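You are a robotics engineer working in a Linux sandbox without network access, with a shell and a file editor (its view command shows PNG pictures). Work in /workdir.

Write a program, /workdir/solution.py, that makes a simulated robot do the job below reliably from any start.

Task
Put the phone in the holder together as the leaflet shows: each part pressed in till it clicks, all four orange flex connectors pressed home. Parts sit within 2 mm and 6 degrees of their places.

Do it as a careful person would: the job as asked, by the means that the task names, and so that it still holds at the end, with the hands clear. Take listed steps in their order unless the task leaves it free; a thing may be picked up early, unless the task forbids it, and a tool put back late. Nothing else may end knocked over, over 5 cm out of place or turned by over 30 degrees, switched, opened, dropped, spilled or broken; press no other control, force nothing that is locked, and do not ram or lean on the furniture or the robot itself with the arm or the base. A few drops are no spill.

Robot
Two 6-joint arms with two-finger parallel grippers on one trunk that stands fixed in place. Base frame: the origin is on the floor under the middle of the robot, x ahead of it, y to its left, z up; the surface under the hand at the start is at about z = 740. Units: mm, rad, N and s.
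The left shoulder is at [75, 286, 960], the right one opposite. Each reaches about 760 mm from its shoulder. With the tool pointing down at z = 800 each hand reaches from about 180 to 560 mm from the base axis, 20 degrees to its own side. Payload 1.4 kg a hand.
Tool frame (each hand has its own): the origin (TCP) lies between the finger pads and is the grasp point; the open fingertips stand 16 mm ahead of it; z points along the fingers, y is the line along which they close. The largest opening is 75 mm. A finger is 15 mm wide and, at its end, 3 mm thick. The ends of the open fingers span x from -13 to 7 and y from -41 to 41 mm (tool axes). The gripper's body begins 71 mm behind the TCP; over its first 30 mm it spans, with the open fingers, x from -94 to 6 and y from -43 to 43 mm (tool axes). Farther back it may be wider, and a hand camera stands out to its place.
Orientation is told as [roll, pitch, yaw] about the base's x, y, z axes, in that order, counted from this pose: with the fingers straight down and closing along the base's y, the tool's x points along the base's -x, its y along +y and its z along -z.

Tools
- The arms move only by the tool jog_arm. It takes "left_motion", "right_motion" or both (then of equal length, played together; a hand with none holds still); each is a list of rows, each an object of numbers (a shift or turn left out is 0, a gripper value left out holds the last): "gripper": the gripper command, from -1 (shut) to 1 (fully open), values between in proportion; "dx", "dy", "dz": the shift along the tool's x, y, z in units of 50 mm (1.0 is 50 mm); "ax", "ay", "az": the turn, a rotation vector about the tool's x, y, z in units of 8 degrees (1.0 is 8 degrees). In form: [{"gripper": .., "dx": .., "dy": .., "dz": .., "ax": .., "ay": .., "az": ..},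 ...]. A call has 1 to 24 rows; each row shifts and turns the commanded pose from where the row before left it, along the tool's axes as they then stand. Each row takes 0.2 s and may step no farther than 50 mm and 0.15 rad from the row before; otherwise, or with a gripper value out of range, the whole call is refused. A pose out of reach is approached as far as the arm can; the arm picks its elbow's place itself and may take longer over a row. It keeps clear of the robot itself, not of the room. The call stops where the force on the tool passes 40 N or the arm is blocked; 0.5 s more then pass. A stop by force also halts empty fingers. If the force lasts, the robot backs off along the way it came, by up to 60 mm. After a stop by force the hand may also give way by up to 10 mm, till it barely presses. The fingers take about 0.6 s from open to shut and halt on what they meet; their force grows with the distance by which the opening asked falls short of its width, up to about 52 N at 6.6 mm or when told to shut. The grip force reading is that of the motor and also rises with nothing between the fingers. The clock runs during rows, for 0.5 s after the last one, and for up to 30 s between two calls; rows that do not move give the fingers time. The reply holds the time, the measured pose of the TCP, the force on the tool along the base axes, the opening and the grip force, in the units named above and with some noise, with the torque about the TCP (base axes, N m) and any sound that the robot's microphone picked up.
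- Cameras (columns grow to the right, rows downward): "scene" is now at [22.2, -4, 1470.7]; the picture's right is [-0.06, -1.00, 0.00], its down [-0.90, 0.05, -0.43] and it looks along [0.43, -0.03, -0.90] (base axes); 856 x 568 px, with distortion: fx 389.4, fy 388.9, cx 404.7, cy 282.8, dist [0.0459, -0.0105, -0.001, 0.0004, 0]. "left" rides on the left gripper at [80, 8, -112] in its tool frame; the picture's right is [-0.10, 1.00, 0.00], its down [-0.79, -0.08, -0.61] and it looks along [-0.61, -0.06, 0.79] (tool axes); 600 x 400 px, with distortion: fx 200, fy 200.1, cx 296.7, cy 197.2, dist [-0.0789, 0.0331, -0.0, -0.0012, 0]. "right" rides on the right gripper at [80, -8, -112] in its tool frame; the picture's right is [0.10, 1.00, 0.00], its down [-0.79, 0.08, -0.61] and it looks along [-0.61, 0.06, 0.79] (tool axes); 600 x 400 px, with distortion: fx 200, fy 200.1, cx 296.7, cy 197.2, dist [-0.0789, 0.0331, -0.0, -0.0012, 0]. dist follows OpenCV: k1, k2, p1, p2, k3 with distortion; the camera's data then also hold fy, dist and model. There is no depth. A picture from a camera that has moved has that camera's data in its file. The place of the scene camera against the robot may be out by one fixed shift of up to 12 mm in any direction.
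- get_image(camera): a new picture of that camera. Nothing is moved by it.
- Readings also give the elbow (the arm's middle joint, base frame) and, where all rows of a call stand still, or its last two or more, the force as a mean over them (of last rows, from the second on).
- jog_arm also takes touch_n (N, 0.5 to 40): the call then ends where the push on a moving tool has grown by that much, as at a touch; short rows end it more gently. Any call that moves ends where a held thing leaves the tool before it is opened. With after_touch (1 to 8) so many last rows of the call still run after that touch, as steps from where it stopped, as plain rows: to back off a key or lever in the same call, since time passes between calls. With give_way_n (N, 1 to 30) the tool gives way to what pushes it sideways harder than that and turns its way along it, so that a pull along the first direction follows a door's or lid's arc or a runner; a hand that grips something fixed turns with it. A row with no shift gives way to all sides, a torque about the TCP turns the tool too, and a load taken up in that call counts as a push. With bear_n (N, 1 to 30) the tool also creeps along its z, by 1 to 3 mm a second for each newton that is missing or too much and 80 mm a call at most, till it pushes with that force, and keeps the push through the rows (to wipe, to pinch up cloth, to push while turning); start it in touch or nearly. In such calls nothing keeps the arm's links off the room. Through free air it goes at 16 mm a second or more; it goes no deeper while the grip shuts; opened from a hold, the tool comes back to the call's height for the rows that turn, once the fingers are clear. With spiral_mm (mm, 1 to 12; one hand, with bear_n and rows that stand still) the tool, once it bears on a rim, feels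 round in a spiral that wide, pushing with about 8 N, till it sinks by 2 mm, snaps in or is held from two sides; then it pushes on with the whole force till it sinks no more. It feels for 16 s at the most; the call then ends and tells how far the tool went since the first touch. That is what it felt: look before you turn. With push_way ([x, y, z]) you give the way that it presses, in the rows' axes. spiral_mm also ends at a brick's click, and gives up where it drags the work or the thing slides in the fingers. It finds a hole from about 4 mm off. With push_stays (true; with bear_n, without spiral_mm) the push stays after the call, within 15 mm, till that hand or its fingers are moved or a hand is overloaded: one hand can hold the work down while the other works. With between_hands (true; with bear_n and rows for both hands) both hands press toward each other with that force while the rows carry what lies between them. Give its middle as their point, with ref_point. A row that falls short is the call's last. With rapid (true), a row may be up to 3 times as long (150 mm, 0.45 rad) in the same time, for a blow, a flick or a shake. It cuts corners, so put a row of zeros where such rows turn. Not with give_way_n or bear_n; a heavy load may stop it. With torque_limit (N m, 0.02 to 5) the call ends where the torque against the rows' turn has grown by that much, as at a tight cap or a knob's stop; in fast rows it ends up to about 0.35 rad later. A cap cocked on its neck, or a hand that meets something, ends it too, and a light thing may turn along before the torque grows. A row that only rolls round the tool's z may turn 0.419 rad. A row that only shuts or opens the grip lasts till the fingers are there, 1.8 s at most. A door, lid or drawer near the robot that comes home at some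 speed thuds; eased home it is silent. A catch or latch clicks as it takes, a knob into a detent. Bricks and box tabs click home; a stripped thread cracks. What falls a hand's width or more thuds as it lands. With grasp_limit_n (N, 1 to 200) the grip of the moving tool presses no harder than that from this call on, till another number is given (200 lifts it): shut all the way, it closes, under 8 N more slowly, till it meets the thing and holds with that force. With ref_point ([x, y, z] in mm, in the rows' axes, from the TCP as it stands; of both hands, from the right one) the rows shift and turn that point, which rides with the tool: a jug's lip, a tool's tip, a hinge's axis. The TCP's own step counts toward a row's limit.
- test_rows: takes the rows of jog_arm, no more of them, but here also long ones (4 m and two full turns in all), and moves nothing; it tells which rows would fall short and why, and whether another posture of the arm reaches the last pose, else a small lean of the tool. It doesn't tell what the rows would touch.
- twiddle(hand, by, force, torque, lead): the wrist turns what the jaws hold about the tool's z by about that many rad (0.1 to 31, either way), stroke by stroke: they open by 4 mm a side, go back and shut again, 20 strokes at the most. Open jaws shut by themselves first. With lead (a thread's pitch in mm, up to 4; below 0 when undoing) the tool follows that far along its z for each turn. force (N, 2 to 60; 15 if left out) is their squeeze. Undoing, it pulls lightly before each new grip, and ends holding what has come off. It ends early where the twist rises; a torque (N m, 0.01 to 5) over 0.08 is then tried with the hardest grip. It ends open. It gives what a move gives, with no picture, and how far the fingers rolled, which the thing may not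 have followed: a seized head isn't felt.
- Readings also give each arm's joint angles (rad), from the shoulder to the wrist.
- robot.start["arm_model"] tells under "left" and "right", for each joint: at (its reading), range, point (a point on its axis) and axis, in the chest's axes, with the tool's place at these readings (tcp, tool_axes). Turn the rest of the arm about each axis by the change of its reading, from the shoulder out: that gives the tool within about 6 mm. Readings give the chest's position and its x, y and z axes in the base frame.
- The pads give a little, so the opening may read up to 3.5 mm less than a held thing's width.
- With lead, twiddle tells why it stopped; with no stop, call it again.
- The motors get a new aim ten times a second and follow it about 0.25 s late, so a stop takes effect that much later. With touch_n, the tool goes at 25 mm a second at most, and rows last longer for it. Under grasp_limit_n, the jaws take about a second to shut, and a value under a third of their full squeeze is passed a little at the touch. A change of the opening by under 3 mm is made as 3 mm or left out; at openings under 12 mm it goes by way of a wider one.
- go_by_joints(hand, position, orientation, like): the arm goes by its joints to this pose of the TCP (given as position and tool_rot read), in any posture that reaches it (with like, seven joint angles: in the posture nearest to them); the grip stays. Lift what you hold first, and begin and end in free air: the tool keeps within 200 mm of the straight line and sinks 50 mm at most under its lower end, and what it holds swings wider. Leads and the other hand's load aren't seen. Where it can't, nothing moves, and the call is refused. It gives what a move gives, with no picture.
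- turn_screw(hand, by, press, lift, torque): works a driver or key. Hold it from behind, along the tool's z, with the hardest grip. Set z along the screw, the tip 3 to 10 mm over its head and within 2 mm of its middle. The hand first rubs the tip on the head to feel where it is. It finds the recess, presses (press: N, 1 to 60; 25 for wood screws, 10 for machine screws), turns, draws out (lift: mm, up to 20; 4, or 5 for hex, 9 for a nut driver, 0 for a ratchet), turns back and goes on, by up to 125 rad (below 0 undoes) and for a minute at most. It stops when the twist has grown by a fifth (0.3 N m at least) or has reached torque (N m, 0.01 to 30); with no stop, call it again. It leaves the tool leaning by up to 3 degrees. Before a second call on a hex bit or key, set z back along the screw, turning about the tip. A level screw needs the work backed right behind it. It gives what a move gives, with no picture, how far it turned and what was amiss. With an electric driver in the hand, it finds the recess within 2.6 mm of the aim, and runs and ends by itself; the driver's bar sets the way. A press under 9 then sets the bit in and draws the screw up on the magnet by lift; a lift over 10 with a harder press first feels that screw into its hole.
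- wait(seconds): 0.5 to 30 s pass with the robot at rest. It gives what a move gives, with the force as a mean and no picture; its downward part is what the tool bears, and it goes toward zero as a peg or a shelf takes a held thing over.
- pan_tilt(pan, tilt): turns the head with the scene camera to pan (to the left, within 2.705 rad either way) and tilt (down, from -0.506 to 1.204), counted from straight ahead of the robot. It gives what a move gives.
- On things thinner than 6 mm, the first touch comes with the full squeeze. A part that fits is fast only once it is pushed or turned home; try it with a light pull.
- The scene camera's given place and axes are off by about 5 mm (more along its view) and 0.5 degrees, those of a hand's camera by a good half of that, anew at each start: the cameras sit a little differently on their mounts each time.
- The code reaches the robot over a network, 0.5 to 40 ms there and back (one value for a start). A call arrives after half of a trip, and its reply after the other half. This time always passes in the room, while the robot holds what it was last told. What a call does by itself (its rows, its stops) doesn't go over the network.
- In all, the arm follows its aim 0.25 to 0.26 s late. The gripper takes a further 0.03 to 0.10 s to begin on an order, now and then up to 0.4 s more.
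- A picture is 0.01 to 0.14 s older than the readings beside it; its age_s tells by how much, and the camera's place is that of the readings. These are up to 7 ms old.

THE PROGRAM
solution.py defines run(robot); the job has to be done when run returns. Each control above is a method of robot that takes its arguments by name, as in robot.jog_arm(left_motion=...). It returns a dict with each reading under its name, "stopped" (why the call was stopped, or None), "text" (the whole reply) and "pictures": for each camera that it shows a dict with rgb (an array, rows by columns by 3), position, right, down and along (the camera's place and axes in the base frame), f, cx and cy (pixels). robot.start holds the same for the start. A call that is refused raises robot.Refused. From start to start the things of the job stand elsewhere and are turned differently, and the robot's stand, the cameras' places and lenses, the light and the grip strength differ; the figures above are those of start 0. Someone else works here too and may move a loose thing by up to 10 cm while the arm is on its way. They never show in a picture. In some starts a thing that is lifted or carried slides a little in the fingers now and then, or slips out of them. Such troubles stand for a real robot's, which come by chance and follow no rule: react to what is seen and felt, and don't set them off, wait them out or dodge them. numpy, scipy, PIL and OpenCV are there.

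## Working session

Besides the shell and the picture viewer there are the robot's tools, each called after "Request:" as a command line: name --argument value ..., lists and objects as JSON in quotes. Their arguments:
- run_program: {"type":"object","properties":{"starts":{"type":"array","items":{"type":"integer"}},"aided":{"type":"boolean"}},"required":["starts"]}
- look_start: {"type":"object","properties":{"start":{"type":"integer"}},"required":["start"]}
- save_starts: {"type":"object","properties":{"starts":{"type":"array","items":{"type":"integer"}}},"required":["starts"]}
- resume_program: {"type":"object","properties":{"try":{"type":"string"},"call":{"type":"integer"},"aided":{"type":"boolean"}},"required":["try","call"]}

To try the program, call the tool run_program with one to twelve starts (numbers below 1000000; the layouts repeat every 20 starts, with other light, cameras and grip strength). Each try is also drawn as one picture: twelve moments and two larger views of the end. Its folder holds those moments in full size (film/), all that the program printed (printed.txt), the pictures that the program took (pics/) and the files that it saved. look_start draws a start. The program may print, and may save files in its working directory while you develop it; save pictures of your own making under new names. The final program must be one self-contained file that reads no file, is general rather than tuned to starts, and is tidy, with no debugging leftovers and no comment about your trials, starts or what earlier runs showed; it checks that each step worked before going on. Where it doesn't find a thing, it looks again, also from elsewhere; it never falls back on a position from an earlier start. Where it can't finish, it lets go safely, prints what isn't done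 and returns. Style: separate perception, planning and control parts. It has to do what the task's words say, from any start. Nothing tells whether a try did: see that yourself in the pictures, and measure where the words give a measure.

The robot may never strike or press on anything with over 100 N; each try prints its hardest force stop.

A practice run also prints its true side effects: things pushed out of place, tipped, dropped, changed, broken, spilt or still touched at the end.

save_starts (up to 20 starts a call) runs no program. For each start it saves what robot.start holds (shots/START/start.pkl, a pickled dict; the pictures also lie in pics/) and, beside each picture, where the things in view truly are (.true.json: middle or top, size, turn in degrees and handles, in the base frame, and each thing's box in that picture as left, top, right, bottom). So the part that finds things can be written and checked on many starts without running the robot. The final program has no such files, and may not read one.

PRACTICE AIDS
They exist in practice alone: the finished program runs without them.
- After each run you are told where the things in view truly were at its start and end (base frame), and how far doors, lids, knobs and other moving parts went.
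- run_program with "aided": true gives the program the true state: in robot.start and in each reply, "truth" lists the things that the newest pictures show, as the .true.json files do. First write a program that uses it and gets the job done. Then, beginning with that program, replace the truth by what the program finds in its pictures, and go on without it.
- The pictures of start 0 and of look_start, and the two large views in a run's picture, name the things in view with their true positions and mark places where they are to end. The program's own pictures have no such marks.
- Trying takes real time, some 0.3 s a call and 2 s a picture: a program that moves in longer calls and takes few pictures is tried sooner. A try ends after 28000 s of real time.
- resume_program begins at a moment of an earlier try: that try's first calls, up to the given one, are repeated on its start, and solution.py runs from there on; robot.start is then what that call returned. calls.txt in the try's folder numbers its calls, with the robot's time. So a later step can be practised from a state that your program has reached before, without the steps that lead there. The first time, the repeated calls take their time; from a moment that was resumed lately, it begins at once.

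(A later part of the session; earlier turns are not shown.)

```bash
cd /workdir && cat src/h_job.py
```

```text
# ---------------------------------------------------------------------------
# Control: the job
# ---------------------------------------------------------------------------

HOVER, CARRY = 14.0, 44.0       # the fingertips' height over what is looked at, and when crossing over
GRIP_FORCE = 15.0
PRESS_FORCES = (16.0, 24.0, 32.0)


class Job:
    def __init__(self, robot):
        self.robot, self.world = robot, World()
        self.arms = [Arm(robot, side) for side in ("left", "right")]
        self.active = None

    # -- getting about --------------------------------------------------------

    def park(self, arm):
        """Take a hand up and back to its own side."""
        rest = arm.calibration.to_workplace @ tool_pose((240, 340 * arm.sign, TABLE + 190))
        arm.move(raised(arm.tool, max(0.0, 80 - tip_of(arm.tool)[2])), rest, rest=0)

    def use(self, arm):
        if self.active and self.active is not arm:
            self.park(self.active)
        self.active = arm

    def go(self, arm, goal, **options):
        """Approach a pose from wherever the hand is, crossing over at carrying height."""
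        self.use(arm)
        here, via = arm.tool, []
        twist = twist_between(here, goal)
        if np.linalg.norm(twist[:2]) > 12 or np.linalg.norm(twist[3:]) > 0.25:
            start, end = (raised(p, max(0.0, CARRY - tip_of(p)[2])) for p in (here, raised(goal, RUN_UP_LENGTH)))
            via = [start, start, end, end]
            if tip_of(start)[2] > CARRY + 40:
                via.insert(-2, raised(end, 40))
        return arm.approach(goal, via, **options)

    def look(self, arm, held=(), view=None):
        """Take a picture with a hand's camera and find where that camera is."""
        view = view or snapshot(arm)
        locate_camera(arm, self.world, view, held)
        even_out(view, self.world.bodies())
        return view

    def look_at(self, spot):
        arm, tool = viewpoint(self.arms, np.asarray(spot, float), self.active)
        self.go(arm, tool, opening=75)
        return self.look(arm)

    # -- getting to know the place and the hands ---------------------------------

    def get_bearings(self):
        for arm in self.arms:
            self.park(arm)
        for pan, tilt in ((None, None), (0.0, 1.1), (0.4, 1.0), (-0.4, 1.0), (0.0, 0.85)):
            if pan is not None:
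                self.robot.pan_tilt(pan=pan, tilt=tilt)
            workplace = find_workplace(self.world, self.robot.get_image(camera="scene")["pictures"]["scene"])
            if workplace is not None:
                break
        else:
            raise Trouble("the holder and the mats are not to be seen")
        for arm in self.arms:
            arm.calibration = Calibration(arm.kinematics, workplace)
        for arm in self.arms[::-1]:
            self.calibrate(arm)

    def calibrate(self, arm):
        """Find a hand's camera on the hand, the hand in the workplace, and its fingertips' height."""
        self.use(arm)
        arm.move(nearest_reachable(arm, [(-70 - 20 * k, (60 + 25 * k) * arm.sign) for k in range(5)], 120),
                 rest=2, opening=75)
        view = snapshot(arm)
        fit_mount(arm, [view], [])
        self.look(arm, view=view)
        bare = [(-100, 85 * arm.sign), (-125, 95 * arm.sign)]
        arm.approach(nearest_reachable(arm, [(-135, 75 * arm.sign)], 55))
        views = [self.look(arm)]
        arm.grip(16)
        arm.play([{}])
        views.append(self.look(arm))
        fit_mount(arm, views, self.world.bodies())
        arm.grip(0, grasp_limit_n=GRIP_FORCE)
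        touch = nearest_reachable(arm, bare, 0)
        arm.approach(raised(touch, 20))
        self.look(arm)
        arm.approach(raised(touch, 3))
        arm.push_on(8)
        self.look(arm)
        height = apply(arm.tool, [(6, 0, TIP), (-4.5, 0, TIP)])[:, 2].min()
        sight = (0, 0, TIP) - arm.mount[:3, 3]
        remount(arm, shifted(arm.mount, -sight * height / sight[2]))
        arm.leave()
        return height

    # -- finding parts ---------------------------------------------------------------

    def search(self, part):
        """Look for a part: where it was lost, on its own mat, round the holder, on the other mat."""
        side = math.copysign(1, part.post[1, 3])
        rounds = [([(x, 225 * side) for x in (-80, -20, 40)], mat_region(side)),
                  ([(-110, 0), (-15, 45), (-15, -45), (45, 0)], (-185, 115, -125, 125)),
                  ([(x, -225 * side) for x in (-80, -20, 40)], mat_region(-side)),
                  ([(x, y * side) for x in (-130, 30) for y in (160, 300)], mat_region(side))]
        if part.last_seen is not None:
            x, y = part.last_seen
            rounds.insert(0, ([(x, y), (x - 35, y + 25), (x - 35, y - 25)], (x - 70, x + 70, y - 70, y + 70)))
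        for spots, region in rounds:
            views = [self.look_at(spot) for spot in spots]
            wanted = [other for other in self.world.parts.values() if not other.done
                      and (other is part or region == mat_region(math.copysign(1, other.post[1, 3])))]
            for other in wanted:
                if other.pose is not None and evidence(self.world, other, other.pose, views)[1] < 0:
                    other.pose = None
                other.surveyed = True
            find_parts(self.world, wanted, views, region)
            if part.pose is not None:
                part.last_seen = None
                return
        raise Trouble(f"the {part.name} is not to be found")

    # -- moving parts ------------------------------------------------------------------

    def transfer(self, part):
        """Take a part to its seat, or to a place from which it can be gripped better."""
        for _ in range(4):
            plan, relief = plan_transfer(self.world, self.arms, part, self.active)
            arm, grasp, planned = plan.arm, plan.grasp, part.pose
            self.go(arm, raised(planned @ inverse(grasp.hold), HOVER), opening=max(grasp.opening, 26))
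            view = self.look(arm)
            confirm(self.world, part, view)
            keep_track(self.world, view, part)
            if part.pose is None:
                return
            relief = Relief(self.world.bodies(part))
            fingers = apply(part.pose @ inverse(grasp.hold), finger_points(grasp.width, grasp.opening))
            if (np.linalg.norm(twist_between(planned, part.pose) * (1, 1, 1, 20, 20, 20)) < 4
                    and relief.rise_needed(fingers) < 0.7):
                break
        start, hold = part.pose, self.pick_up(arm, part, grasp)
        try:
            self.put_down(arm, part, hold, grasp.width, plan.target, relief)
        except Trouble:
            if arm.holds(grasp.width):
                self.put_down(arm, part, hold, grasp.width, start, relief)
            part.last_seen = tip_of(arm.tool)[:2]
            raise

    def pick_up(self, arm, part, grasp):
        """Grip a part; returns its pose in the tool frame."""
        start, part.pose, part.views = part.pose, None, []
        part.last_seen = start[:2, 3]
        error = arm.approach(raised(start @ inverse(grasp.hold), 1.5), tolerance=1.3, tries=4, opening=grasp.opening)
        arm.push_on(max(0.5, 1.9 + error[2]))
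        hold = pose((inverse(arm.tool) @ start)[:3, 3] * (1, 0, 1), grasp.hold[:3, :3])
        arm.grip(0, grasp_limit_n=GRIP_FORCE)
        arm.leave()
        if not arm.holds(grasp.width):
            arm.grip(grasp.opening)
            raise Trouble(f"the fingers missed the {part.name}")
        return hold

    def put_down(self, arm, part, hold, width, target, relief):
        """Carry the held part to target, let it go, and see where it has come to lie."""
        release = release_pose(target, hold, width, relief)[0]
        self.go(arm, raised(release, 6), stride=30)
        self.look(arm, held=[apply(hold, part.box * 1.05)])
        arm.sounds.clear()
        arm.approach(release, tolerance=0.6)
        if not arm.holds(width):
            raise Trouble(f"the {part.name} slipped out")
        let_go = arm.tool @ hold
        arm.grip(release_opening(width))
        arm.leave()
        arm.approach(raised(release, HOVER))
        if width < 26:
            arm.grip(30)
        self.observe(arm, part, pose((*let_go[:2, 3], target[2, 3]), target[:3, :3]))

    def observe(self, arm, part, expected):
        """See where a part lies that the hand has just left; its place is unknown if it is not there."""
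        part.pose = expected
        view = self.look(arm)
        at = fit_part(self.world, part, expected, [view])
        present = evidence(self.world, part, at, [view])[1] > PRESENT
        part.pose, part.views = (at, [view]) if present else (None, [])
        part.last_seen = None if present else expected[:2, 3]

    # -- pressing ------------------------------------------------------------------------

    def press(self, arm, limit):
        """Press straight down with growing force, till something snaps or up to limit."""
        arm.sounds.clear()
        depth = 0.0
        while arm.force[2] < limit - 2 and depth < 24 and not arm.sounds:
            step = float(np.clip((min(limit, max(arm.force[2], 7) + 9) - arm.force[2]) / 3, 1.5, 5))
            arm.push_on(step)
            depth += step
        arm.leave()
        return bool(arm.sounds)

    def press_home(self, part):
        top = apply(part.pose, (0, 0, part.size[2] if part.flank > 1.5 else part.flank + 1.2))
        arm, tool = plan_press(self.arms, top, Relief(self.world.bodies(part)), self.active)
        self.use(arm)
        arm.grip(0)
        if np.linalg.norm(twist_between(arm.tool, tool) * (1, 1, 0, 100, 100, 100)) > 35:
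            self.go(arm, raised(tool, HOVER))
            self.look(arm)
        self.go(arm, raised(tool, 2), tolerance=1.2, tries=3)
        part.done = self.press(arm, 32)
        if part.done:
            part.pose = flat_pose(*part.pose[:2, 3], part.seat[2, 3], yaw_of(part.pose))
        else:
            arm.approach(raised(tool, HOVER))
            arm.grip(40)
            self.observe(arm, part, part.pose)

    def fit_in(self, part):
        """Bring a part to its seat and press it home, starting over from wherever it gets to."""
        failure = None
        for _ in range(12):
            try:
                if part.pose is None:
                    self.search(part)
                elif ready_to_press(part):
                    self.press_home(part)
                else:
                    self.transfer(part)
            except Trouble as trouble:
                failure = trouble
                self.back_off()
            if part.done:
                return
        raise failure or Trouble(f"the {part.name} does not click home")

    def back_off(self):
        """Let go of whatever is held and lift the hand."""
        arm = self.active
        if arm.opening > 1:
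            arm.grip(arm.opening + 4)
        arm.move(raised(arm.tool, max(3.0, CARRY - tip_of(arm.tool)[2])), stride=10)

    def plug_in(self, flap):
        """Sweep an open connector down from behind with the shut fingers, and press it home."""
        for _ in range(4):
            along, relief = flap.hinge[:3, 1], Relief([self.world.fixed])
            arm, tool = plan_press(self.arms, apply(flap.hinge, (0, PLUG_AT, 0)), relief, self.active, (0.0,))
            behind = shifted(tool, 5 * UP - along * (PLUG_AT + 12))
            try:
                self.use(arm)
                arm.grip(0)
                self.go(arm, raised(behind, HOVER))
                self.look(arm)
                arm.approach(behind, tolerance=1.2, tries=3)
                arm.move(shifted(tool, 5 * UP + along * 4.5), stride=6)
                arm.approach(raised(tool, 3), tolerance=1.0, tries=3)
                self.press(arm, 28)
                arm.approach(raised(tool, HOVER))
                arm.grip(40)
                flap.angle = flap_angle(self.world, flap, self.look(arm))
            except Trouble:
                self.back_off()
            flap.done = flap.angle < 0.2
            if flap.done:
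                return
        raise Trouble(f"the {flap.name} does not stay down")

    def assemble(self):
        self.get_bearings()
        for name in ORDER:
            if name in self.world.parts:
                self.fit_in(self.world.parts[name])
            else:
                self.plug_in(self.world.connectors[name])


def run(robot):
    job = Job(robot)
    try:
        job.assemble()
    except (Trouble, robot.Refused) as trouble:
        things = {**job.world.parts, **job.world.connectors}
        print(f"Stopped: {trouble}. Not done: {', '.join(name for name in ORDER if not things[name].done)}.")
    if job.active:
        job.back_off()
        job.park(job.active)
```

```bash
cd /workdir && cat src/d_arm.py src/e_world.py
```

```text
# ---------------------------------------------------------------------------
# Control: one arm
# ---------------------------------------------------------------------------

TOOL_DOWN = np.diag([-1.0, 1.0, -1.0])
TIP = 16.0
UP = np.array([0.0, 0.0, 1.0])
MOVING_JOINTS = [0, 1, 3, 4, 5, 6]
FRICTION = np.array([3.3, 3.3, 0.8, 7.5, 8.0, 6.5]) / 1000     # how far each joint trails its command
RUN_UP = np.array([9, 12, 8, -22, 20, 20]) / 1000              # a last stretch that takes up all play
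RUN_UP_LENGTH = 7.5
BLOCKED = 13.0      # an upward force that is more than friction shows


class Trouble(Exception):
    """A step did not go as planned."""


def tool_pose(tip, yaw=0.0, lean=0.0):
    """The tool with the middle of its fingertips at tip, turned by yaw, leaning ahead by lean."""
    axes = rotation((0, 0, yaw)) @ rotation((0, -lean, 0)) @ TOOL_DOWN
    return pose(np.asarray(tip, float) - TIP * axes[:, 2], axes)


def tip_of(tool):
    return apply(tool, (0, 0, TIP))


def shifted(transform, shift):
    return pose(shift) @ transform


def raised(transform, height):
    return shifted(transform, height * UP)


class Kinematics:
    """The arm's chain of joints, as the robot describes it, in the base frame."""

    def __init__(self, model, chest):
        self.zero = np.array(model["at"], float)[MOVING_JOINTS]
        self.limits = np.array(model["range"], float)[MOVING_JOINTS].T
        self.points = apply(chest, model["point"])[MOVING_JOINTS]
        self.axes = np.array([unit(chest[:3, :3] @ model["axis"][k]) for k in MOVING_JOINTS])
        u, _, v = np.linalg.svd(np.array(model["tool_axes"], float).T)
        self.tool = chest @ pose(model["tcp"], u @ v)

    def forward(self, joints):
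        """The tool's pose and its Jacobian."""
        turn, shift, axes, points = np.eye(3), np.zeros(3), np.empty((6, 3)), np.empty((6, 3))
        for k, angle in enumerate(joints - self.zero):
            axes[k], points[k] = turn @ self.axes[k], turn @ self.points[k] + shift
            turn = turn @ rotation(self.axes[k] * angle)
            shift = points[k] - turn @ self.points[k]
        tool = pose(shift, turn) @ self.tool
        return tool, np.vstack([np.cross(axes, tool[:3, 3] - points).T, axes.T])

    def solve(self, goal, joints, forward=None):
        """Joint angles near the given ones that reach goal, and by how much they miss it."""
        before = math.inf
        for _ in range(40):
            tool, jacobian = (forward or self.forward)(joints)
            miss = twist_between(tool, goal) * LEVER
            distance = np.linalg.norm(miss)
            if distance < 0.005 or abs(before - distance) < 0.01 * distance:
                break
            before, jacobian = distance, jacobian * LEVER[:, None]
            step = np.linalg.solve(jacobian.T @ jacobian + 9 * np.eye(6), jacobian.T @ miss)
            joints = np.clip(joints + step / max(1.0, np.abs(step).max() / 0.5), *self.limits)
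        return joints, distance


class Calibration:
    """Where the tool truly is in the workplace at given joint readings; learnt from each look.

    A Kalman filter over the joints' play, offsets, sag and scale, the pose of the arm's
    foot, and a shift of the tool.
    """

    SPREAD = np.r_[[0.003] * 6, [0.04] * 6, [0.04] * 6, [0.015] * 6, [25] * 3, [0.02] * 3, [1.5] * 3]
    MIDDLE = np.array([0.4, 0.7, 1.7, 0.7, 1.57, 0.4])

    def __init__(self, kinematics, workplace):
        self.kinematics, self.to_workplace = kinematics, inverse(workplace)
        self.state, self.covariance = np.zeros(len(self.SPREAD)), np.diag(self.SPREAD ** 2)
        self.last_joints = self.MIDDLE

    def _terms(self, joints):
        """For each joint, the factors of its play, offset, sag and scale."""
        tool, jacobian = self.kinematics.forward(joints)
        to_weight = tool[:3, :3] @ (-30, 0, -130)
        load = (jacobian[2] + jacobian[3] * to_weight[1] - jacobian[4] * to_weight[0]) / 300
        return np.array([np.exp(-np.abs(joints - self.last_joints) / 0.15), np.ones(6), load, joints - self.MIDDLE])

    def forward(self, joints):
        """The tool's true pose and its Jacobian, in the workplace frame."""
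        errors = (self._terms(joints) * self.state[:24].reshape(4, 6)).sum(0)
        tool, jacobian = self.kinematics.forward(joints + errors)
        foot = pose(self.state[24:27], rotation(self.state[27:30])) @ self.to_workplace
        return foot @ tool @ pose(self.state[30:]), (foot[:3, :3] @ jacobian.reshape(2, 3, 6)).reshape(6, 6)

    def expect(self, joints, mount):
        """The camera's expected pose, the covariance of that, and its slope by the state."""
        kept = np.r_[self._terms(joints)[0], np.ones(27)]
        self.state, self.last_joints = self.state * kept, joints
        self.covariance = self.covariance * np.outer(kept, kept) + np.diag((1 - kept ** 2) * self.SPREAD ** 2)
        self.covariance[:6, :6] += np.eye(6) * 0.001 ** 2
        tool, jacobian = self.forward(joints)
        camera = tool @ mount
        by_joint = jacobian_at(jacobian, camera[:3, 3] - tool[:3, 3])
        by_foot = jacobian_at(np.eye(6), camera[:3, 3] - self.state[24:27])
        by_tool = np.vstack([tool[:3, :3], np.zeros((3, 3))])
        slope = np.hstack([by_joint * factors for factors in self._terms(joints)] + [by_foot, by_tool])
        return camera, slope @ self.covariance @ slope.T, slope

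    def learn(self, slope, surprise, noise):
        gain = self.covariance @ slope.T @ np.linalg.inv(slope @ self.covariance @ slope.T + noise)
        self.state = self.state + gain @ surprise
        self.covariance = self.covariance - gain @ slope @ self.covariance
        self.covariance = (self.covariance + self.covariance.T) / 2


def jacobian_at(jacobian, offset):
    """The Jacobian of a point that rides at this offset from the one it was given for."""
    return np.vstack([jacobian[:3] + np.cross(jacobian[3:].T, offset).T, jacobian[3:]])


def gripper_row(opening):
    return {"gripper": float(np.clip(opening / 37.5 - 1, -1, 1))}


class Arm:
    """Moves one arm by true poses in the workplace frame."""

    def __init__(self, robot, side):
        self.robot, self.side, self.sign = robot, side, 1 if side == "left" else -1
        start = robot.start
        chest = pose(start["chest position"], np.array(start["chest axes"], float).T)
        self.kinematics = Kinematics(start["arm_model"][side], chest)
        self.calibration = Calibration(self.kinematics, pose((0, 0, TABLE)))
        self.take_reading(start)
        self.command = self.joints
        self.sag = np.zeros(6)      # how far the joints hang behind their command, friction aside
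        self.mount = self.given_mount = inverse(self.read_pose) @ camera_of(start["pictures"][side])
        self.blur = 0.8
        self.sounds, self.way_out, self.due = [], [], []

    def take_reading(self, reply):
        axes = Rotation.from_euler("xyz", reply[self.side + "_tool_rot"]).as_matrix() @ TOOL_DOWN
        self.read_pose = pose(reply[self.side + "_position"], axes)
        guess = np.array(reply[self.side + "_joint angles"], float)[MOVING_JOINTS]
        self.joints = self.kinematics.solve(self.read_pose, guess)[0]
        self.opening = float(reply[self.side + "_gripper_width"])
        self.force = np.array(reply[self.side + "_force"], float)

    @property
    def tool(self):
        return self.calibration.forward(self.joints)[0]

    def joints_for(self, goal, near=None):
        return self.kinematics.solve(goal, self.joints if near is None else near, self.calibration.forward)

    def joints_along(self, goals, stride):
        """Joint angles, a row apart: the way out if one is due, then through these poses.

        The fingertips go straight; the hand turns as it would if each joint moved evenly.
        """
        path, self.due = [self.joints] + self.due, []
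        for goal in goals:
            first = path[-1]
            start = self.calibration.forward(first)[0]
            twist = twist_between(start, goal)
            last = self.joints_for(goal, first if np.linalg.norm(twist * LEVER) < 60 else Calibration.MIDDLE)[0]
            count = max(1, math.ceil(max(np.linalg.norm(twist[:3]) / stride, np.abs(last - first).max() / 0.16)))
            for share in np.arange(1, count) / count:
                joints = first + share * (last - first)
                tool, tip = self.calibration.forward(joints)[0], tip_of(start) + share * (tip_of(goal) - tip_of(start))
                path.append(self.joints_for(shifted(tool, tip - tip_of(tool)), joints)[0])
            path.append(last)
        return path[1:]

    def rows_through(self, path):
        """Rows that take the commanded pose through these joint angles in turn."""
        rows, here = [], self.kinematics.forward(self.command)[0]
        for joints in path:
            start, there = here, self.kinematics.forward(joints)[0]
            twist = twist_between(start, there)
            count = max(1, math.ceil(max(np.linalg.norm(twist[:3]) / 49, np.linalg.norm(twist[3:]) / 0.148)))
            for k in range(count):
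                before, here = here, nudged(start, twist * (k + 1) / count)
                step = inverse(before) @ here
                values = np.r_[step[:3, 3] / 50, np.degrees(rotation_vector(step[:3, :3])) / 8]
                rows.append(dict(zip(("dx", "dy", "dz", "ax", "ay", "az"), map(float, values))))
        return rows

    def play(self, rows, **options):
        for first in range(0, len(rows), 24):
            reply = self.robot.jog_arm(**{self.side + "_motion": rows[first:first + 24]}, **options)
            self.take_reading(reply)
            if reply.get("heard"):
                self.sounds.append(reply["heard"])
            if reply["stopped"]:
                self.command = self.joints
                raise Trouble(f"the {self.side} arm stopped: {reply['stopped']}")

    def run(self, path, rest=1, opening=None):
        """Lead the joints through these angles, changing the opening on the way if one is given."""
        path = [joints + self.sag for joints in path]
        rows = self.rows_through(path) + [{}] * rest
        if opening is not None:
            rows[0] = {**rows[0], **gripper_row(opening)}
        self.play(rows)
        self.command = path[-1]

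    def with_friction(self, path):
        """The path with each joint led by its friction, the way that it is then moving."""
        led, before, lead = [], self.joints, np.zeros(6)
        for joints in path:
            lead = np.clip(lead + 5 * (joints - before), -FRICTION, FRICTION)
            led.append(joints + lead)
            before = joints
        return led

    def move(self, *goals, stride=40.0, **options):
        """Go straight through poses."""
        self.run(self.with_friction(self.joints_along(goals, stride)), **options)

    def approach(self, goal, via=(), tolerance=math.inf, tries=6, stride=40.0, **options):
        """Come down on goal through free air, all joints ending in the same direction each time.

        The sag is learnt from each attempt.  Returns the fingertips' error.
        """
        *path, last = self.joints_along([*via, raised(goal, RUN_UP_LENGTH)], stride)
        joints, miss = self.joints_for(goal, last)
        if miss > 0.5:
            raise Trouble(f"the {self.side} arm cannot reach {tip_of(goal).round()}")
        jacobian = jacobian_at(self.calibration.forward(joints)[1], TIP * goal[:3, 2])[:3]
        run_up = RUN_UP + np.linalg.pinv(jacobian) @ (-RUN_UP_LENGTH * UP - jacobian @ RUN_UP)
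        lead, path = FRICTION * np.sign(RUN_UP), self.with_friction(path)
        self.way_out = [joints - run_up * share for share in (0.3, 1)]
        for attempt in range(tries):
            self.run(path + [joints + lead - run_up * share for share in (1, 1, 2 / 3, 1 / 3, 0)], **options)
            error = tip_of(self.tool) - tip_of(goal)
            if self.force[2] > BLOCKED and error[2] > 0.5:
                raise Trouble(f"the {self.side} hand has come down on something")
            if self.force[2] < BLOCKED:
                self.sag = self.sag + (joints - self.joints) * (0.9 if np.linalg.norm(error) > 2 else 0.5)
            else:
                self.sag = self.sag - 0.25 * run_up
            if np.linalg.norm(error * (1, 1, 0.7)) < tolerance * (1 + 0.25 * max(0, attempt - 2)):
                break
            path = self.with_friction(self.way_out)
        return error

    def leave(self):
        """Begin the next motion by going back the way that the last approach came."""
        self.due = self.way_out

    def push_on(self, depth):
        """Carry the command straight down by depth, beyond whatever the fingers rest on."""
        here = self.kinematics.forward(self.command)[0]
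        down = -self.calibration.to_workplace[2, :3]
        count = math.ceil(abs(depth) / 2.5)
        self.run([self.kinematics.solve(shifted(here, down * depth * (k + 1) / count), self.command)[0] - self.sag
                  for k in range(count)], rest=0)

    def grip(self, opening, **options):
        self.play([gripper_row(opening)], **options)

    def holds(self, width):
        return abs(self.opening - width) < 2.5
# ---------------------------------------------------------------------------
# Perception: the workplace as known so far
# ---------------------------------------------------------------------------

USABLE_ROWS = 224
FLAT = np.eye(6)[[0, 1, 5]]


class Part:
    """A loose part.  Its pose is that of the middle of its underside, None while unknown."""

    def __init__(self, name, base, seat, turns):
        self.name, self.base, self.seat_on_base, self.turns = name, base, pose(seat), turns
        self.mesh, self.round = Mesh(SHAPES[name]), turns > 4
        high = self.mesh.quads.max((0, 1))
        self.size = high * (2, 2, 1)
        self.flank = SHAPES[name][0][-1 if len(SHAPES[name][0]) == 4 else 6]
        self.box = np.array([(x, y, z) for x, y in corners(*high[:2]) for z in (0, high[2])])
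        x, y, turn = POSTS[name]
        self.post = flat_pose(x, y, POST, math.radians(turn))
        self.post_outline = apply(self.post, 0.7 * self.box[::2])[:, :2]
        grid = np.array(list(itertools.product(np.linspace(-1, 1, 21), repeat=2)))
        grid = grid[np.linalg.norm(grid, axis=1) < (1.01 if self.round else 2)]
        self.underside = np.c_[grid * high[:2], np.zeros(len(grid))]
        self.pose, self.views, self.last_seen = None, [], None
        self.surveyed = self.done = False

    @property
    def seat(self):
        return self.base.pose @ self.seat_on_base if self.base else self.seat_on_base


class Connector:
    """A flap that swings about the x axis of its hinge and lies along +y when home."""

    def __init__(self, name, base, hinge, width, angle):
        self.name, self.base, self.hinge_on_base, self.angle = name, base, flat_pose(*hinge), angle
        self.width, self.done = width, False
        self.mesh = Mesh([block("orange", 0, FLAP_LENGTH / 2, width, FLAP_LENGTH, 0.3, 0.6),
                          block("tan", 0, FLAP_LENGTH - 2.1, width, 4.2, 0.6, 0.8),
                          block("black", 0, PLUG_AT, width - 2, 1.4, -0.8, 0.3)])

    @property
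    def hinge(self):
        return self.base.pose @ self.hinge_on_base if self.base else self.hinge_on_base

    def body(self, base_pose=np.eye(4)):
        return Body(self.mesh, base_pose @ self.hinge_on_base @ pose(axes=rotation((self.angle, 0, 0))))


class World:
    """The fixed things, the parts and the connectors."""

    def __init__(self):
        self.parts = {}
        for name, base, seat, turns in STEPS:
            self.parts[name] = Part(name, self.parts.get(base), seat, turns)
        posts = [("post", part.post_outline, MAT, POST) for part in self.parts.values()]
        self.fixed = Body(Mesh(HOLDER + MATS + GRID + posts), pose())
        self.connectors = {name: Connector(name, self.parts.get(base), *rest) for name, base, *rest in CONNECTORS}

    def bodies_of(self, part, at):
        return [Body(part.mesh, at)] + [flap.body(at) for flap in self.connectors.values() if flap.base is part]

    def bodies(self, without=None):
        bodies = [self.fixed] + [flap.body() for flap in self.connectors.values() if flap.base is None]
        for part in self.parts.values():
            if part.pose is not None and part is not without:
                bodies += self.bodies_of(part, part.pose)
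        return bodies


class Relief:
    """The height of everything known, on a grid over the workplace."""

    SCALE, CORNER, SIZE = 2.0, np.array([-260.0, -440.0]), (1760, 920)

    def __init__(self, bodies):
        quads = np.concatenate([apply(body.pose, body.mesh.quads[body.mesh.normals @ body.pose[2, :3] > 1e-6])
                                for body in bodies])
        tops, outlines = quads[:, :, 2].max(1), np.int32((quads[:, :, :2] - self.CORNER) * self.SCALE * 16)
        self.heights = {0: np.zeros(self.SIZE, np.float32)}
        for k in np.argsort(tops):
            cv2.fillConvexPoly(self.heights[0], outlines[k], float(tops[k]), cv2.LINE_8, 4)

    def under(self, points, margin=0):
        """The greatest height within margin of each point."""
        if margin not in self.heights:
            size = 2 * round(margin * self.SCALE) + 1
            round_patch = cv2.getStructuringElement(cv2.MORPH_ELLIPSE, (size, size))
            self.heights[margin] = cv2.dilate(self.heights[0], round_patch)
        cells = np.rint((points[..., :2] - self.CORNER) * self.SCALE).astype(int)
        return self.heights[margin][cells[..., 1].clip(0, self.SIZE[0] - 1), cells[..., 0].clip(0, self.SIZE[1] - 1)]

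    def rise_needed(self, points, margin=1.0):
        """How far the points must go up to be clear of everything."""
        return float((self.under(points, margin) - points[:, 2]).max())


def snapshot(arm):
    """A view from the hand's camera, at the pose that the arm's calibration expects."""
    picture = arm.robot.get_image(camera=arm.side)["pictures"][arm.side]
    arm.read_pose = camera_of(picture) @ inverse(arm.given_mount)
    arm.joints = arm.kinematics.solve(arm.read_pose, arm.joints)[0]
    view = View(*straighten(picture, USABLE_ROWS, arm.blur), arm.tool @ arm.mount,
                finger_faces(arm.opening or -SHUT_OVERLAP, arm.mount))
    view.opening = arm.opening or -SHUT_OVERLAP
    return view


def locate_camera(arm, world, view, held=()):
    """Find the true pose of a view's camera, and teach it to the arm.

    held lists point sets, in tool axes, of what rides with the hand.
    """
    fingers = view.fingers
    view.fingers = fingers + [("finger", apply(inverse(arm.mount), points)) for points in held]
    expected, doubt, slope = arm.calibration.expect(arm.joints, arm.mount)
    view.camera = expected
    rough = np.sqrt(np.diag(doubt)[:3].max()) > 4
    information = track(view, world.bodies(), 4 * doubt, (8, 4, 2, 1) if rough else (4, 2, 1))
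    noise = 2 * np.linalg.inv(information + np.diag(LEVER ** 2) * 1e-4) + np.diag((0.03 / LEVER) ** 2)
    view.fingers, view.surprise = fingers, twist_between(expected, view.camera)
    arm.calibration.learn(slope, view.surprise, noise)


def fit_mount(arm, views, bodies):
    """Find how the camera sits on the hand, and its blur, from the fingers in these views."""
    window = (176, 152, 424, 212)
    for soften, rounds in ((3.0, 4), (1.2, 3), (0.0, 5)):
        def residuals(twist):
            for view in views:
                view.fingers = finger_faces(view.opening, nudged(arm.given_mount, twist))
                yield view.seen(window, soften), view.drawn(window, bodies, soften=soften)[0], crop(view.valid, window), 5 + 2 * soften
        twist = fit(lambda twist: list(residuals(twist)), twist_between(arm.given_mount, arm.mount),
                    (0.4 + soften / 3) / LEVER, np.r_[[2.5] * 3, [0.004] * 3], rounds, np.zeros(6))[0]
        remount(arm, nudged(arm.given_mount, twist))

    def misfit(blur):
        for view in views:
            view.lens.blur = blur
        return sum((compare(*pair)[0] ** 2).sum() for pair in residuals(twist))
    arm.blur = min(np.arange(0.4, 2.0, 0.1), key=misfit)


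def remount(arm, mount):
    """Take a better pose of the camera on the hand, keeping what was learnt of the camera."""
    arm.calibration.state[30:] += arm.mount[:3, 3] - mount[:3, 3]
    arm.mount = mount


def fit_part(world, part, start, views, basis=FLAT, spread=(2, 2, 0.1), softenings=(1.5, 0.0)):
    """A part's pose fitted to views, from start on, along the twists in basis (its own axes)."""
    others = world.bodies(part)
    if part.round:
        basis, spread = basis[:-1], spread[:-1]
    reach = np.linalg.norm(part.size) / 2
    steps = 0.3 / (np.linalg.norm(basis[:, :3], axis=1) + reach * np.linalg.norm(basis[:, 3:], axis=1))
    values = np.zeros(len(basis))

    def posed(values):
        return start @ nudged(pose(), values @ basis)

    for soften in softenings:
        frames = []
        for view in views:
            window = view.window(apply(posed(values), part.box), 6 + 2 * soften)
            if window:
                frames.append((view, window, view.seen(window, soften)))

        def residuals(values):
            return [(seen, view.drawn(window, others, world.bodies_of(part, posed(values)), soften)[0],
                     crop(view.valid, window), 4 + 2 * soften) for view, window, seen in frames]
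        values = fit(residuals, values, steps * (1 + soften), spread, 5, np.zeros(len(basis)))[0]
    return posed(values)
```

```bash
cd /workdir && cat src/f_find.py src/g_plan.py
```

```text
# ---------------------------------------------------------------------------
# Perception: finding the workplace and the parts
# ---------------------------------------------------------------------------

SHADE = 0.3             # how much it counts where a picture is only darker than its drawing
CONVINCING = 0.45       # the share of a difference that a part must explain to be found there
PRESENT = 0.3           # the same for a part where it is expected
LEANING = 0.06          # a part tilted by more than this does not lie level
UNDERLAY = Body(Mesh([block("mat", 0, 0, 200, 200, -1, -1)]), pose())

Sighting = namedtuple("Sighting", "gain part view point yaw")


def from_above(bodies, marked, half, scale, yaw=0.0):
    """Top view of bodies turned by yaw: x along its rows and y along its columns, scale mm a pixel."""
    lens = Lens(5000 / scale, half[::-1], (2 * half[1] + 1, 2 * half[0] + 1), 0)
    camera = flat_pose(0, 0, 5000, -yaw) @ pose(axes=np.array([[0, 1, 0], [1, 0, 0], [0, 0, -1.0]]))
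    return draw(lens, camera, (0, 0, *lens.size), bodies, marked)


def flattened(view, layers, region, scale, height):
    """Layers of a view as they lie on a level plane, and the points of that plane."""
    x0, x1, y0, y1 = region
    points = np.dstack(np.meshgrid(np.arange(x0, x1, scale), np.arange(y0, y1, scale), [height], indexing="ij"))
    pixels = np.float32(view.pixels(points).clip(-9, 9999))
    sigma = 0.4 * scale * view.lens.f / (view.camera[2, 3] - height)
    return [cv2.remap(smooth(layer, sigma), pixels, None, cv2.INTER_LINEAR) for layer in layers], points


def find_workplace(world, picture):
    """The workplace frame in the robot's base frame, from a scene picture; None if it is not seen."""
    view, scale = View(*straighten(picture), camera_of(picture)), 4.0
    (image,), points = flattened(view, [view.image], (-50, 1000, -800, 800), scale, TABLE + MAT)

    def match(yaw):
        template = tones(from_above([world.fixed], [], (40, 86), scale, yaw)[..., :3])
        _, score, _, (column, row) = cv2.minMaxLoc(cv2.matchTemplate(tones(image), template, cv2.TM_CCOEFF_NORMED))
        return score, yaw, points[row + 40, column + 86]

    rough = max(map(match, np.radians(np.arange(-40, 41, 4))), key=lambda found: found[0])[1]
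    score, yaw, point = max(map(match, rough + np.radians(np.arange(-2, 2.1, 0.5))), key=lambda found: found[0])
    return flat_pose(*point[:2], TABLE, yaw) if score > 0.4 else None


def even_out(view, bodies):
    """Give the view a copy of its picture without shade and colour cast, and its usable pixels."""
    usable = view.clear_of_fingers(2) * view.over(*WORKPLACE)
    drawing = smooth(draw(view.lens, view.camera, view.whole, bodies, overlay=view.fingers)[..., :3], view.lens.blur)
    ratio = np.log((np.maximum(smooth(view.image, 0.8), 0) + 4) / (drawing + 4))
    hue = ratio - ratio.mean(2, keepdims=True)
    hue -= np.median(hue[usable > 0], 0) if usable.any() else 0
    plain = cv2.erode(usable * np.exp(-(hue ** 2).sum(2) / 0.03), np.ones((3, 3), np.uint8))[..., None]
    sums = sum(share * smooth(np.dstack([ratio * plain, plain]), span) for span, share in ((7, 1), (25, 0.1)))
    light = np.exp(sums[..., :3] / (sums[..., 3:] + 1e-9))
    view.even, view.usable = tones(view.image / light), usable


def mismatch(seen, drawn, shade=1.0):
    """Squared difference of two pictures; with shade below 1 it counts less where seen is darker."""
    difference = seen - drawn
    darker = np.minimum(difference.mean(2), 0)
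    return (difference ** 2).sum(2) - 3 * (1 - shade) * darker ** 2


def top_views(part, scale, blur):
    """A part seen from above in all its turns: for each, the turn, its tones and its cover."""
    radius, period = np.linalg.norm(part.size[:2]) / 2, 2 * math.pi / part.turns
    half = math.ceil(radius / scale) + 1
    count = 1 if part.round else math.ceil(period / min(0.4, 2 * scale / radius))
    for yaw in np.linspace(0, period, count, endpoint=False):
        top = smooth(from_above([UNDERLAY], [Body(part.mesh, pose())], (half, half), scale, yaw), blur)
        yield yaw, tones(top[..., :3]), top[..., 3] / 255


def sightings(view, bodies, parts, region, most=3):
    """For each of these parts, the places of a region that it would explain best in a view."""
    strange = mismatch(view.even, view.drawn(view.whole, bodies)[0], SHADE)
    found = []
    for part in parts:
        scale = max(0.9, np.linalg.norm(part.size[:2]) / 26)
        (image, change, weight), points = flattened(view, [view.even, strange, view.usable], region, scale, 9.0)
        weight *= (np.linalg.norm(points - view.camera[:3, 3], axis=2) < 330) * scale ** 2
        yaws, tops, covers = zip(*top_views(part, scale, 0.4 + 0.9 * view.lens.blur / scale))
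        plain, half = tops[0][0, 0], len(tops[0]) // 2
        change = np.minimum(change, 1.3 * mismatch(tops[0], plain).max())
        layers = np.dstack([2 * (image - plain), change - mismatch(image, plain), -np.ones_like(weight)])
        shape = [fft.next_fast_len(count + 2 * half, True) for count in weight.shape]
        spectra, gains = fft.rfft2(np.moveaxis(layers, 2, 0) * weight, shape), []
        for top, cover in zip(tops, covers):
            kernels = np.moveaxis(np.dstack([top - plain, np.ones_like(cover), mismatch(top, plain)]), 2, 0) * cover
            gain = fft.irfft2((spectra * fft.rfft2(kernels[:, ::-1, ::-1], shape)).sum(0), shape)
            gains.append(gain[half:half + weight.shape[0], half:half + weight.shape[1]])
        best, turns = np.max(gains, 0), np.argmax(gains, 0)
        for _ in range(most):
            _, gain, _, (column, row) = cv2.minMaxLoc(best)
            if gain > 1000:
                found.append(Sighting(gain, part, view, points[row, column], yaws[turns[row, column]]))
            cv2.circle(best, (column, row), half, 0, -1)
    return found


def evidence(world, part, at, views):
    """How much a part at this pose explains in the views: the gain, and its share of all there is."""
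    others, before, after = world.bodies(part), 0.0, 0.0
    for view in views:
        window = view.window(apply(at, part.box), 4)
        if window:
            seen, usable = crop(view.even, window), crop(view.usable, window)
            drawn, cover = view.drawn(window, others, world.bodies_of(part, at))
            near = usable * (smooth(cover, 1.5) > 0.05)
            glint = ((seen - drawn).mean(2) * cover * usable).sum() / ((cover ** 2 * usable).sum() + 1)
            drawn += (np.clip(glint, -30, 40) * cover)[..., None]
            before += (near * mismatch(seen, view.drawn(window, others)[0], SHADE)).sum()
            after += (near * mismatch(seen, drawn, 1 - (1 - SHADE) * (1 - cover))).sum()
    return before - after, (before - after) / (before + 10000)


def resting(relief, part, at):
    """The pose in which a part comes to rest when it is let down from this one."""
    level, points = flat_pose(*at[:2, 3], 0, yaw_of(at)), apply(at, part.underside)
    heights = relief.under(points)
    if np.ptp(heights) < 0.1:
        return raised(level, heights.max())
    arms = np.c_[np.ones(len(points)), points[:, :2] - level[:2, 3]]
    height, along, across = optimize.linprog([1, 0, 0], -arms, -heights, bounds=[(0, None), (-1, 1), (-1, 1)]).x
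    return nudged(level, np.r_[0, 0, height, unit((across, -along, 0)) * math.atan(math.hypot(along, across))])


def can_rest(relief, part, at):
    """Whether the part would stay at this pose or at one very near it."""
    rests = (resting(relief, part, shifted(at, (x, y, 0))) for x, y in [(0, 0)] + corners(0.7, 0.7))
    return any(abs(rest[2, 3] - at[2, 3]) < 1.2 and rest[:3, 2] @ at[:3, 2] > 0.97 for rest in rests)


def ways_to_lie(relief, part, eye, point, yaw):
    """The poses, level or leaning, in which a part may lie whose top is seen at point from eye."""
    def seen_at(height):
        spot = eye + (point - eye) * (height + part.flank - eye[2]) / (point[2] - eye[2])
        return flat_pose(*spot[:2], height, yaw)

    ways = {}
    for height in np.arange(0.0, 27.0):
        rest = resting(relief, part, seen_at(height))
        leaning = tilt_of(rest) > LEANING
        miss = abs(rest[2, 3] - height)
        if miss < 2.5:
            key = "leaning" if leaning else round(rest[2, 3] / 2.5)
            ways[key] = min(ways.get(key, (9,)), (miss, height, rest if leaning else seen_at(rest[2, 3])))
    for height in (MAT, POST):
        if (np.abs(relief.under(apply(seen_at(height), part.underside)) - height) < 0.1).mean() > 0.4:
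            ways.setdefault(round(height / 2.5), (0, height, seen_at(height)))
    return [way[2] for way in ways.values()]


def refined(world, part, relief, at, views):
    """A part's pose fitted to the views in its own plane; if it leans, that follows its supports."""
    at = fit_part(world, part, at, views, FLAT, (2, 2, 0.2))
    for _ in range(2 * (tilt_of(at) > LEANING)):
        rest = resting(relief, part, at)
        if tilt_of(rest) > LEANING:
            at = fit_part(world, part, rest, views, FLAT, (2, 2, 0.2), (0.0,))
    return at


def settle(world, part, relief, views, eye, point, yaw):
    """The pose that explains the views best for a part seen at point, and its share of evidence."""
    best = (0.0, None, 0.0)
    for way in ways_to_lie(relief, part, eye, point, yaw):
        at = refined(world, part, relief, way, views)
        gain, share = evidence(world, part, at, views)
        best = max(best, (gain * (1 if can_rest(relief, part, at) else 0.85), at, share), key=lambda choice: choice[0])
    return best[1:]


def find_parts(world, parts, views, region):
    """Look for these parts in the views; the large and the clear ones are taken first."""
    for limit in (40, 0, 0):
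        missing = [part for part in parts if part.pose is None and part.size[:2].sum() > limit]
        if not missing:
            continue
        bodies, found = world.bodies(), []
        relief = Relief(bodies)
        for sighting in sorted((s for view in views for s in sightings(view, bodies, missing, region)),
                               key=lambda s: -s.gain):
            _, part, view, point, yaw = sighting
            taken = any((np.abs(apply(inverse(other.pose), view.on_plane(view.pixels(point), other.pose)))[:2]
                         < other.size[:2] / 2 + 2).all() for other in found)
            if part.pose is None and not taken:
                at, share = settle(world, part, relief, views, view.camera[:3, 3], point, yaw)
                if share > CONVINCING:
                    part.pose, part.views = at, list(views)
                    found.append(part)


def confirm(world, part, view):
    """Find a part anew in a close view, near where it is thought to be; else its place is unknown."""
    top, relief = apply(part.pose, (0, 0, part.flank)), Relief(world.bodies(part))
    views = part.views[-3:] + [view]
    at = settle(world, part, relief, views, view.camera[:3, 3], top, yaw_of(part.pose))[0]
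    at = fit_part(world, part, part.pose if at is None else at, [view], FLAT, (1.0, 1.0, 0.03), (0.0,))
    part.pose, part.views = (at, views) if evidence(world, part, at, [view])[1] > PRESENT else (None, [])


def keep_track(world, view, target):
    """Forget the loose parts that a view shows to be gone, and look in it for those not known."""
    loose = [part for part in world.parts.values() if not part.done]
    for part in loose:
        if part is not target and part.pose is not None and in_plain_sight(view, part):
            if evidence(world, part, part.pose, [view])[1] < 0:
                part.pose, part.views = None, []
    side = math.copysign(1, view.camera[1, 3])
    find_parts(world, [part for part in loose if part.pose is None and part.surveyed], [view], mat_region(side))


def in_plain_sight(view, part):
    columns, rows = np.int32(view.pixels(apply(part.pose, part.box))).T
    inside = ((columns >= 0) & (columns < view.lens.size[0]) & (rows >= 0) & (rows < view.lens.size[1])).all()
    near = np.linalg.norm(part.pose[:3, 3] - view.camera[:3, 3]) < 240
    return inside and near and view.usable[rows, columns].all()


def mat_region(side):
    return (-185, 115, 108, 365) if side > 0 else (-185, 115, -365, -108)


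def flap_angle(world, flap, view):
    """How far a connector stands open in a view."""
    sweep = [(x, y, z) for x in (-flap.width / 2, flap.width / 2) for y in (-7, FLAP_LENGTH) for z in (0, FLAP_LENGTH)]
    window = view.window(apply(flap.hinge, sweep), 4)

    def misfit(angle):
        flap.angle = angle
        drawn = view.drawn(window, world.bodies())[0]
        return (compare(view.seen(window), drawn, crop(view.valid, window), 6)[0] ** 2).sum()
    return min(np.arange(0, 2.3, 0.15), key=misfit)
# ---------------------------------------------------------------------------
# Planning
# ---------------------------------------------------------------------------

LEANS = (0.0, 0.15, 0.3, 0.45, 0.6, -0.15, -0.3, -0.45, -0.6)
CLEARANCES = ((9, 2.5, 0), (6, 2.5, 0.6), (6, 1.5, 1.6), (4, 1, 3))    # room in the jaws, room round them, cost
CATCH = 1.2           # a part rests this far above its seat till it is pressed
FINGER_GAP = 1.0      # the least room under a part or a finger when letting go
OTHER_WAY_ROUND = 3.0   # the cost of seating a part in another turn than the nearest
RELAY_COST = 5.0        # the cost of putting a part down to grip it anew
MAT_END, LEAFLET_SLOPE = 90.0, 0.65     # the hand keeps off the leaflet, which stands behind the mats
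HAND_CORNERS = np.array([(x, y, z) for x, z in ((-94, -71), (-60, -40), (-4.5, 16), (95, -95), (6, 16))
                         for y in (-45, 45)], float)

Grasp = namedtuple("Grasp", "hold width opening cost")
Transfer = namedtuple("Transfer", "arm grasp target cost")


@functools.lru_cache(maxsize=None)
def finger_points(narrow, wide):
    """Points on the undersides of both fingers between two openings (tool axes)."""
    profile = np.array([(6, -9.6, 7.7), (6, TIP, 2.6), (-4.5, TIP, 2.6), (-18.9, 1.8, 6), (-30, -11, 9)])
    points = []
    for start, end in zip(profile, profile[1:]):
        for x, z, thickness in np.linspace(start, end, 9):
            for y in np.linspace(narrow / 2, wide / 2 + thickness, math.ceil((wide - narrow) / 2 + thickness)):
                points += [(x, y, z), (x, -y, z)]
    return np.array(points)


def release_opening(width):
    return max(width + 4, 13.0)


def strain(arm, tool):
    """A cost for bringing the arm to this pose; infinite where it cannot or must not go."""
    hand = apply(tool, HAND_CORNERS)
    if (hand[:, 0] > MAT_END + LEAFLET_SLOPE * hand[:, 2]).any():
        return math.inf
    joints, miss = arm.joints_for(tool, Calibration.MIDDLE)
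    room = np.minimum(joints - arm.kinematics.limits[0], arm.kinematics.limits[1] - joints)
    if miss > 0.1 or room.min() < 0.08 or joints[2] < 0.6:
        return math.inf
    return 4 * max(0.0, 0.95 - joints[2]) + 4 * max(0.0, 0.25 - room.min()) + 0.5 * max(0.0, joints[0] - 0.7)


def grasp_frame(part, turn, lean, slide, height):
    """The tool's pose in a part's frame: pads centred slide ahead, lowest corner at height."""
    axes = rotation((0, 0, turn)) @ rotation((0, -lean, 0)) @ TOOL_DOWN
    corner = np.array([6.0 if lean >= 0 else -4.5, 0, TIP])
    wedge = min(10.5, (part.flank - max(height, 0)) / max(math.tan(abs(lean)), 1e-3))
    ahead = slide - math.copysign(0.47 * wedge, lean)
    return pose((ahead * math.cos(turn), ahead * math.sin(turn), height) - axes @ corner, axes)


def grasps(part, at, relief):
    """The ways to grip a part that lies at this pose without touching anything else."""
    for turn in np.linspace(0, 2 * math.pi, max(part.turns, 4), endpoint=False):
        along, width = part.size[:2] if abs(math.cos(turn)) > 0.5 else part.size[1::-1]
        reach, wanted = 0.0 if part.round else along / 2, min(part.flank - 2.4, 1.5)
        for lean, share in itertools.product(LEANS if width < 65 else (), (0, -0.3, 0.3, -0.6, 0.6)):
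            if share and (not reach or abs(share) * reach > 8):
                continue
            tool = at @ grasp_frame(part, turn, lean, share * reach, wanted)
            for room, margin, tightness in CLEARANCES:
                opening = max(width + room, 13.0)
                rise = max(0.0, relief.rise_needed(apply(tool, finger_points(width, opening)), margin)) / at[2, 2]
                if wanted + rise <= max(part.flank - 1.8, 0.01):
                    hold = inverse(grasp_frame(part, turn, lean, share * reach, wanted + rise))
                    cost = (2.5 * abs(lean) + 0.5 * (lean < 0) + 1.2 * abs(share) + tightness
                            + 6 * abs(tool[2, 1]) + 3 * max(0.0, 0.85 + tool[2, 2]))
                    yield Grasp(hold, width, opening, cost)
                    break


def release_pose(target, hold, width, relief):
    """The tool's pose for letting go over target, and how far the part then drops."""
    tool = target @ inverse(hold)
    drop = max(0.0, relief.rise_needed(apply(tool, finger_points(width, release_opening(width)))))
    return raised(tool, drop + FINGER_GAP), drop


def best_transfer(arms, at, options, targets, relief, favoured=None, bound=math.inf):
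    """The cheapest way to take a part from at to one of the targets [(pose, cost)], or None."""
    candidates = []
    for grasp, (target, extra) in itertools.product(options, targets):
        release, drop = release_pose(target, grasp.hold, grasp.width, relief)
        turned = abs(yaw_of(release @ pose(axes=TOOL_DOWN)))
        if turned < 2.6:
            cost = grasp.cost + extra + 0.5 * drop + 0.5 * turned
            candidates += [(cost + 0.6 * (arm is not favoured), arm, grasp, target, release) for arm in arms]
    best, known = None, {}
    for cost, arm, grasp, target, release in sorted(candidates, key=lambda candidate: candidate[0]):
        if cost >= bound:
            break
        for tool in (at @ inverse(grasp.hold), release):
            key = (arm.side, tool[:3, :3].round(2).tobytes(), tool is release, target[:2, 3].tobytes())
            if cost < bound:
                cost += known[key] if key in known else known.setdefault(key, strain(arm, tool))
        if cost < bound:
            best, bound = Transfer(arm, grasp, target, cost), cost
    return best


def seat_targets(part, at):
    """The poses from which the part can be pressed home; the least turn from at costs nothing."""
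    period, seat = 2 * math.pi / part.turns, raised(part.seat, CATCH)
    nearest = 0 if part.round else round(wrapped(yaw_of(at) - yaw_of(seat)) / period)
    return [(seat @ flat_pose(0, 0, 0, (nearest + k) * period), OTHER_WAY_ROUND * (k > 0))
            for k in range(1 if part.round else part.turns)]


def off_seat(part):
    """How far a part lies off its seat: in mm, and as a turn."""
    off = inverse(part.seat) @ part.pose
    return np.linalg.norm(off[:2, 3]), abs(wrapped(yaw_of(off), 2 * math.pi / part.turns)) * (not part.round)


def ready_to_press(part):
    distance, turn = off_seat(part)
    return distance < 1.8 and turn < 0.17


def resting_places(world, part):
    """Free places where the part can be put down between two grips."""
    relief = Relief(world.bodies(part))
    radius = np.linalg.norm(part.size[:2]) / 2
    if part.flank < 1.5:
        spots = [(*other.post[:3, 3], 0.0) for other in world.parts.values()
                 if min(other.size[:2]) > 0.65 * min(part.size[:2])]
        radius += 4
    else:
        spots = [(x, y, 0.0, 0.0) for x in (-72 - radius, -110 - radius) for y in (0, -60, 60)]
        radius += 10
    disc_points = np.array([(r * math.cos(a), r * math.sin(a), 0) for r in np.linspace(0, radius, 12)
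                            for a in np.linspace(0, 2 * math.pi, 60)])
    return [flat_pose(*spot) for spot in spots if relief.rise_needed(disc_points + spot[:3], 3) < 0.1]


def plan_transfer(world, arms, part, favoured):
    """How to bring a part to its seat, or else to a place from which it can be brought there."""
    relief = Relief(world.bodies(part))
    options = list(grasps(part, part.pose, relief))
    doubt = 2 * RELAY_COST * (tilt_of(part.pose) > 0.17)
    targets = [(target, cost + doubt) for target, cost in seat_targets(part, part.pose)]
    best = best_transfer(arms, part.pose, options, targets, relief, favoured)
    if best and best.cost < RELAY_COST + 2:
        return best, relief
    for place in resting_places(world, part):
        for turn in (0.0, 0.6, -0.6, 1.57, -1.57):
            rest = place @ flat_pose(0, 0, 0, turn)
            bound = (best.cost if best else math.inf) - RELAY_COST
            first = best_transfer(arms, part.pose, options, [(raised(rest, 0.3), 0.0)], relief, favoured, bound)
            if first:
                second = best_transfer(arms, rest, list(grasps(part, rest, relief)), seat_targets(part, rest),
                                       relief, first.arm, bound - first.cost)
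                if second:
                    best = first._replace(cost=first.cost + second.cost + RELAY_COST)
                    break
    if best is None:
        raise Trouble(f"no way was found to grip the {part.name} and bring it to its seat")
    return best, relief


def pressing_pose(spot, yaw, lean):
    """The tool with the lowest part of its shut fingers on spot."""
    contact = 0.75 if lean == 0 else 5.5 if lean > 0 else -4.0
    return tool_pose(spot, yaw, lean) @ pose((-contact, 0, 0))


def plan_press(arms, spot, relief, favoured, yaws=(0.0, 1.57, -1.57)):
    """The arm and the pose with which to press on spot."""
    best = (math.inf, None, None)
    for arm, yaw, lean in itertools.product(arms, yaws, LEANS):
        tool = pressing_pose(spot, yaw, lean)
        cost = 2.5 * abs(lean) + 0.5 * (lean < 0) + 0.2 * abs(yaw)
        cost += 0.3 * np.linalg.norm(twist_between(arm.tool, tool)[3:]) if arm is favoured else 0.9
        cost += 3 * max(0.0, relief.rise_needed(apply(tool, finger_points(-SHUT_OVERLAP, -SHUT_OVERLAP))))
        if cost < best[0]:
            cost += strain(arm, tool)
            if cost < best[0]:
                best = (cost, arm, tool)
    if best[1] is None:
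        raise Trouble(f"no hand can press at {np.round(spot)}")
    return best[1:]


def viewpoint(arms, spot, favoured=None, height=47.0, yaws=(0.0, 0.8, -0.8, 1.57, -1.57)):
    """The arm and the pose from which a hand's camera looks steeply down on spot."""
    best = (math.inf, None, None)
    for arm, yaw, lean in itertools.product(arms, yaws, LEANS[:4]):
        tool = tool_pose((0, 0, height), yaw, lean)
        camera = tool @ arm.mount
        ray = camera[:3, :3] @ (0, -0.385, 1)
        tool = shifted(tool, np.r_[spot[:2] - (camera[:3, 3] - ray * camera[2, 3] / ray[2])[:2], 0])
        cost = 4 * lean + 0.4 * abs(yaw) + 0.6 * (arm is not favoured)
        if cost < best[0]:
            best = min(best, (cost + strain(arm, tool), arm, tool), key=lambda choice: choice[0])
    if best[1] is None:
        raise Trouble(f"no hand can look at {np.round(spot)}")
    return best[1:]


def nearest_reachable(arm, spots, height):
    """The tool's pose over the first of these spots that the arm reaches with ease."""
    poses = [(tool_pose((*spot, height), lean=lean), 0.3 * k + 6 * lean)
             for k, spot in enumerate(spots) for lean in LEANS[:3]]
    return min(poses, key=lambda choice: choice[1] + strain(arm, choice[0]))[0]
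```

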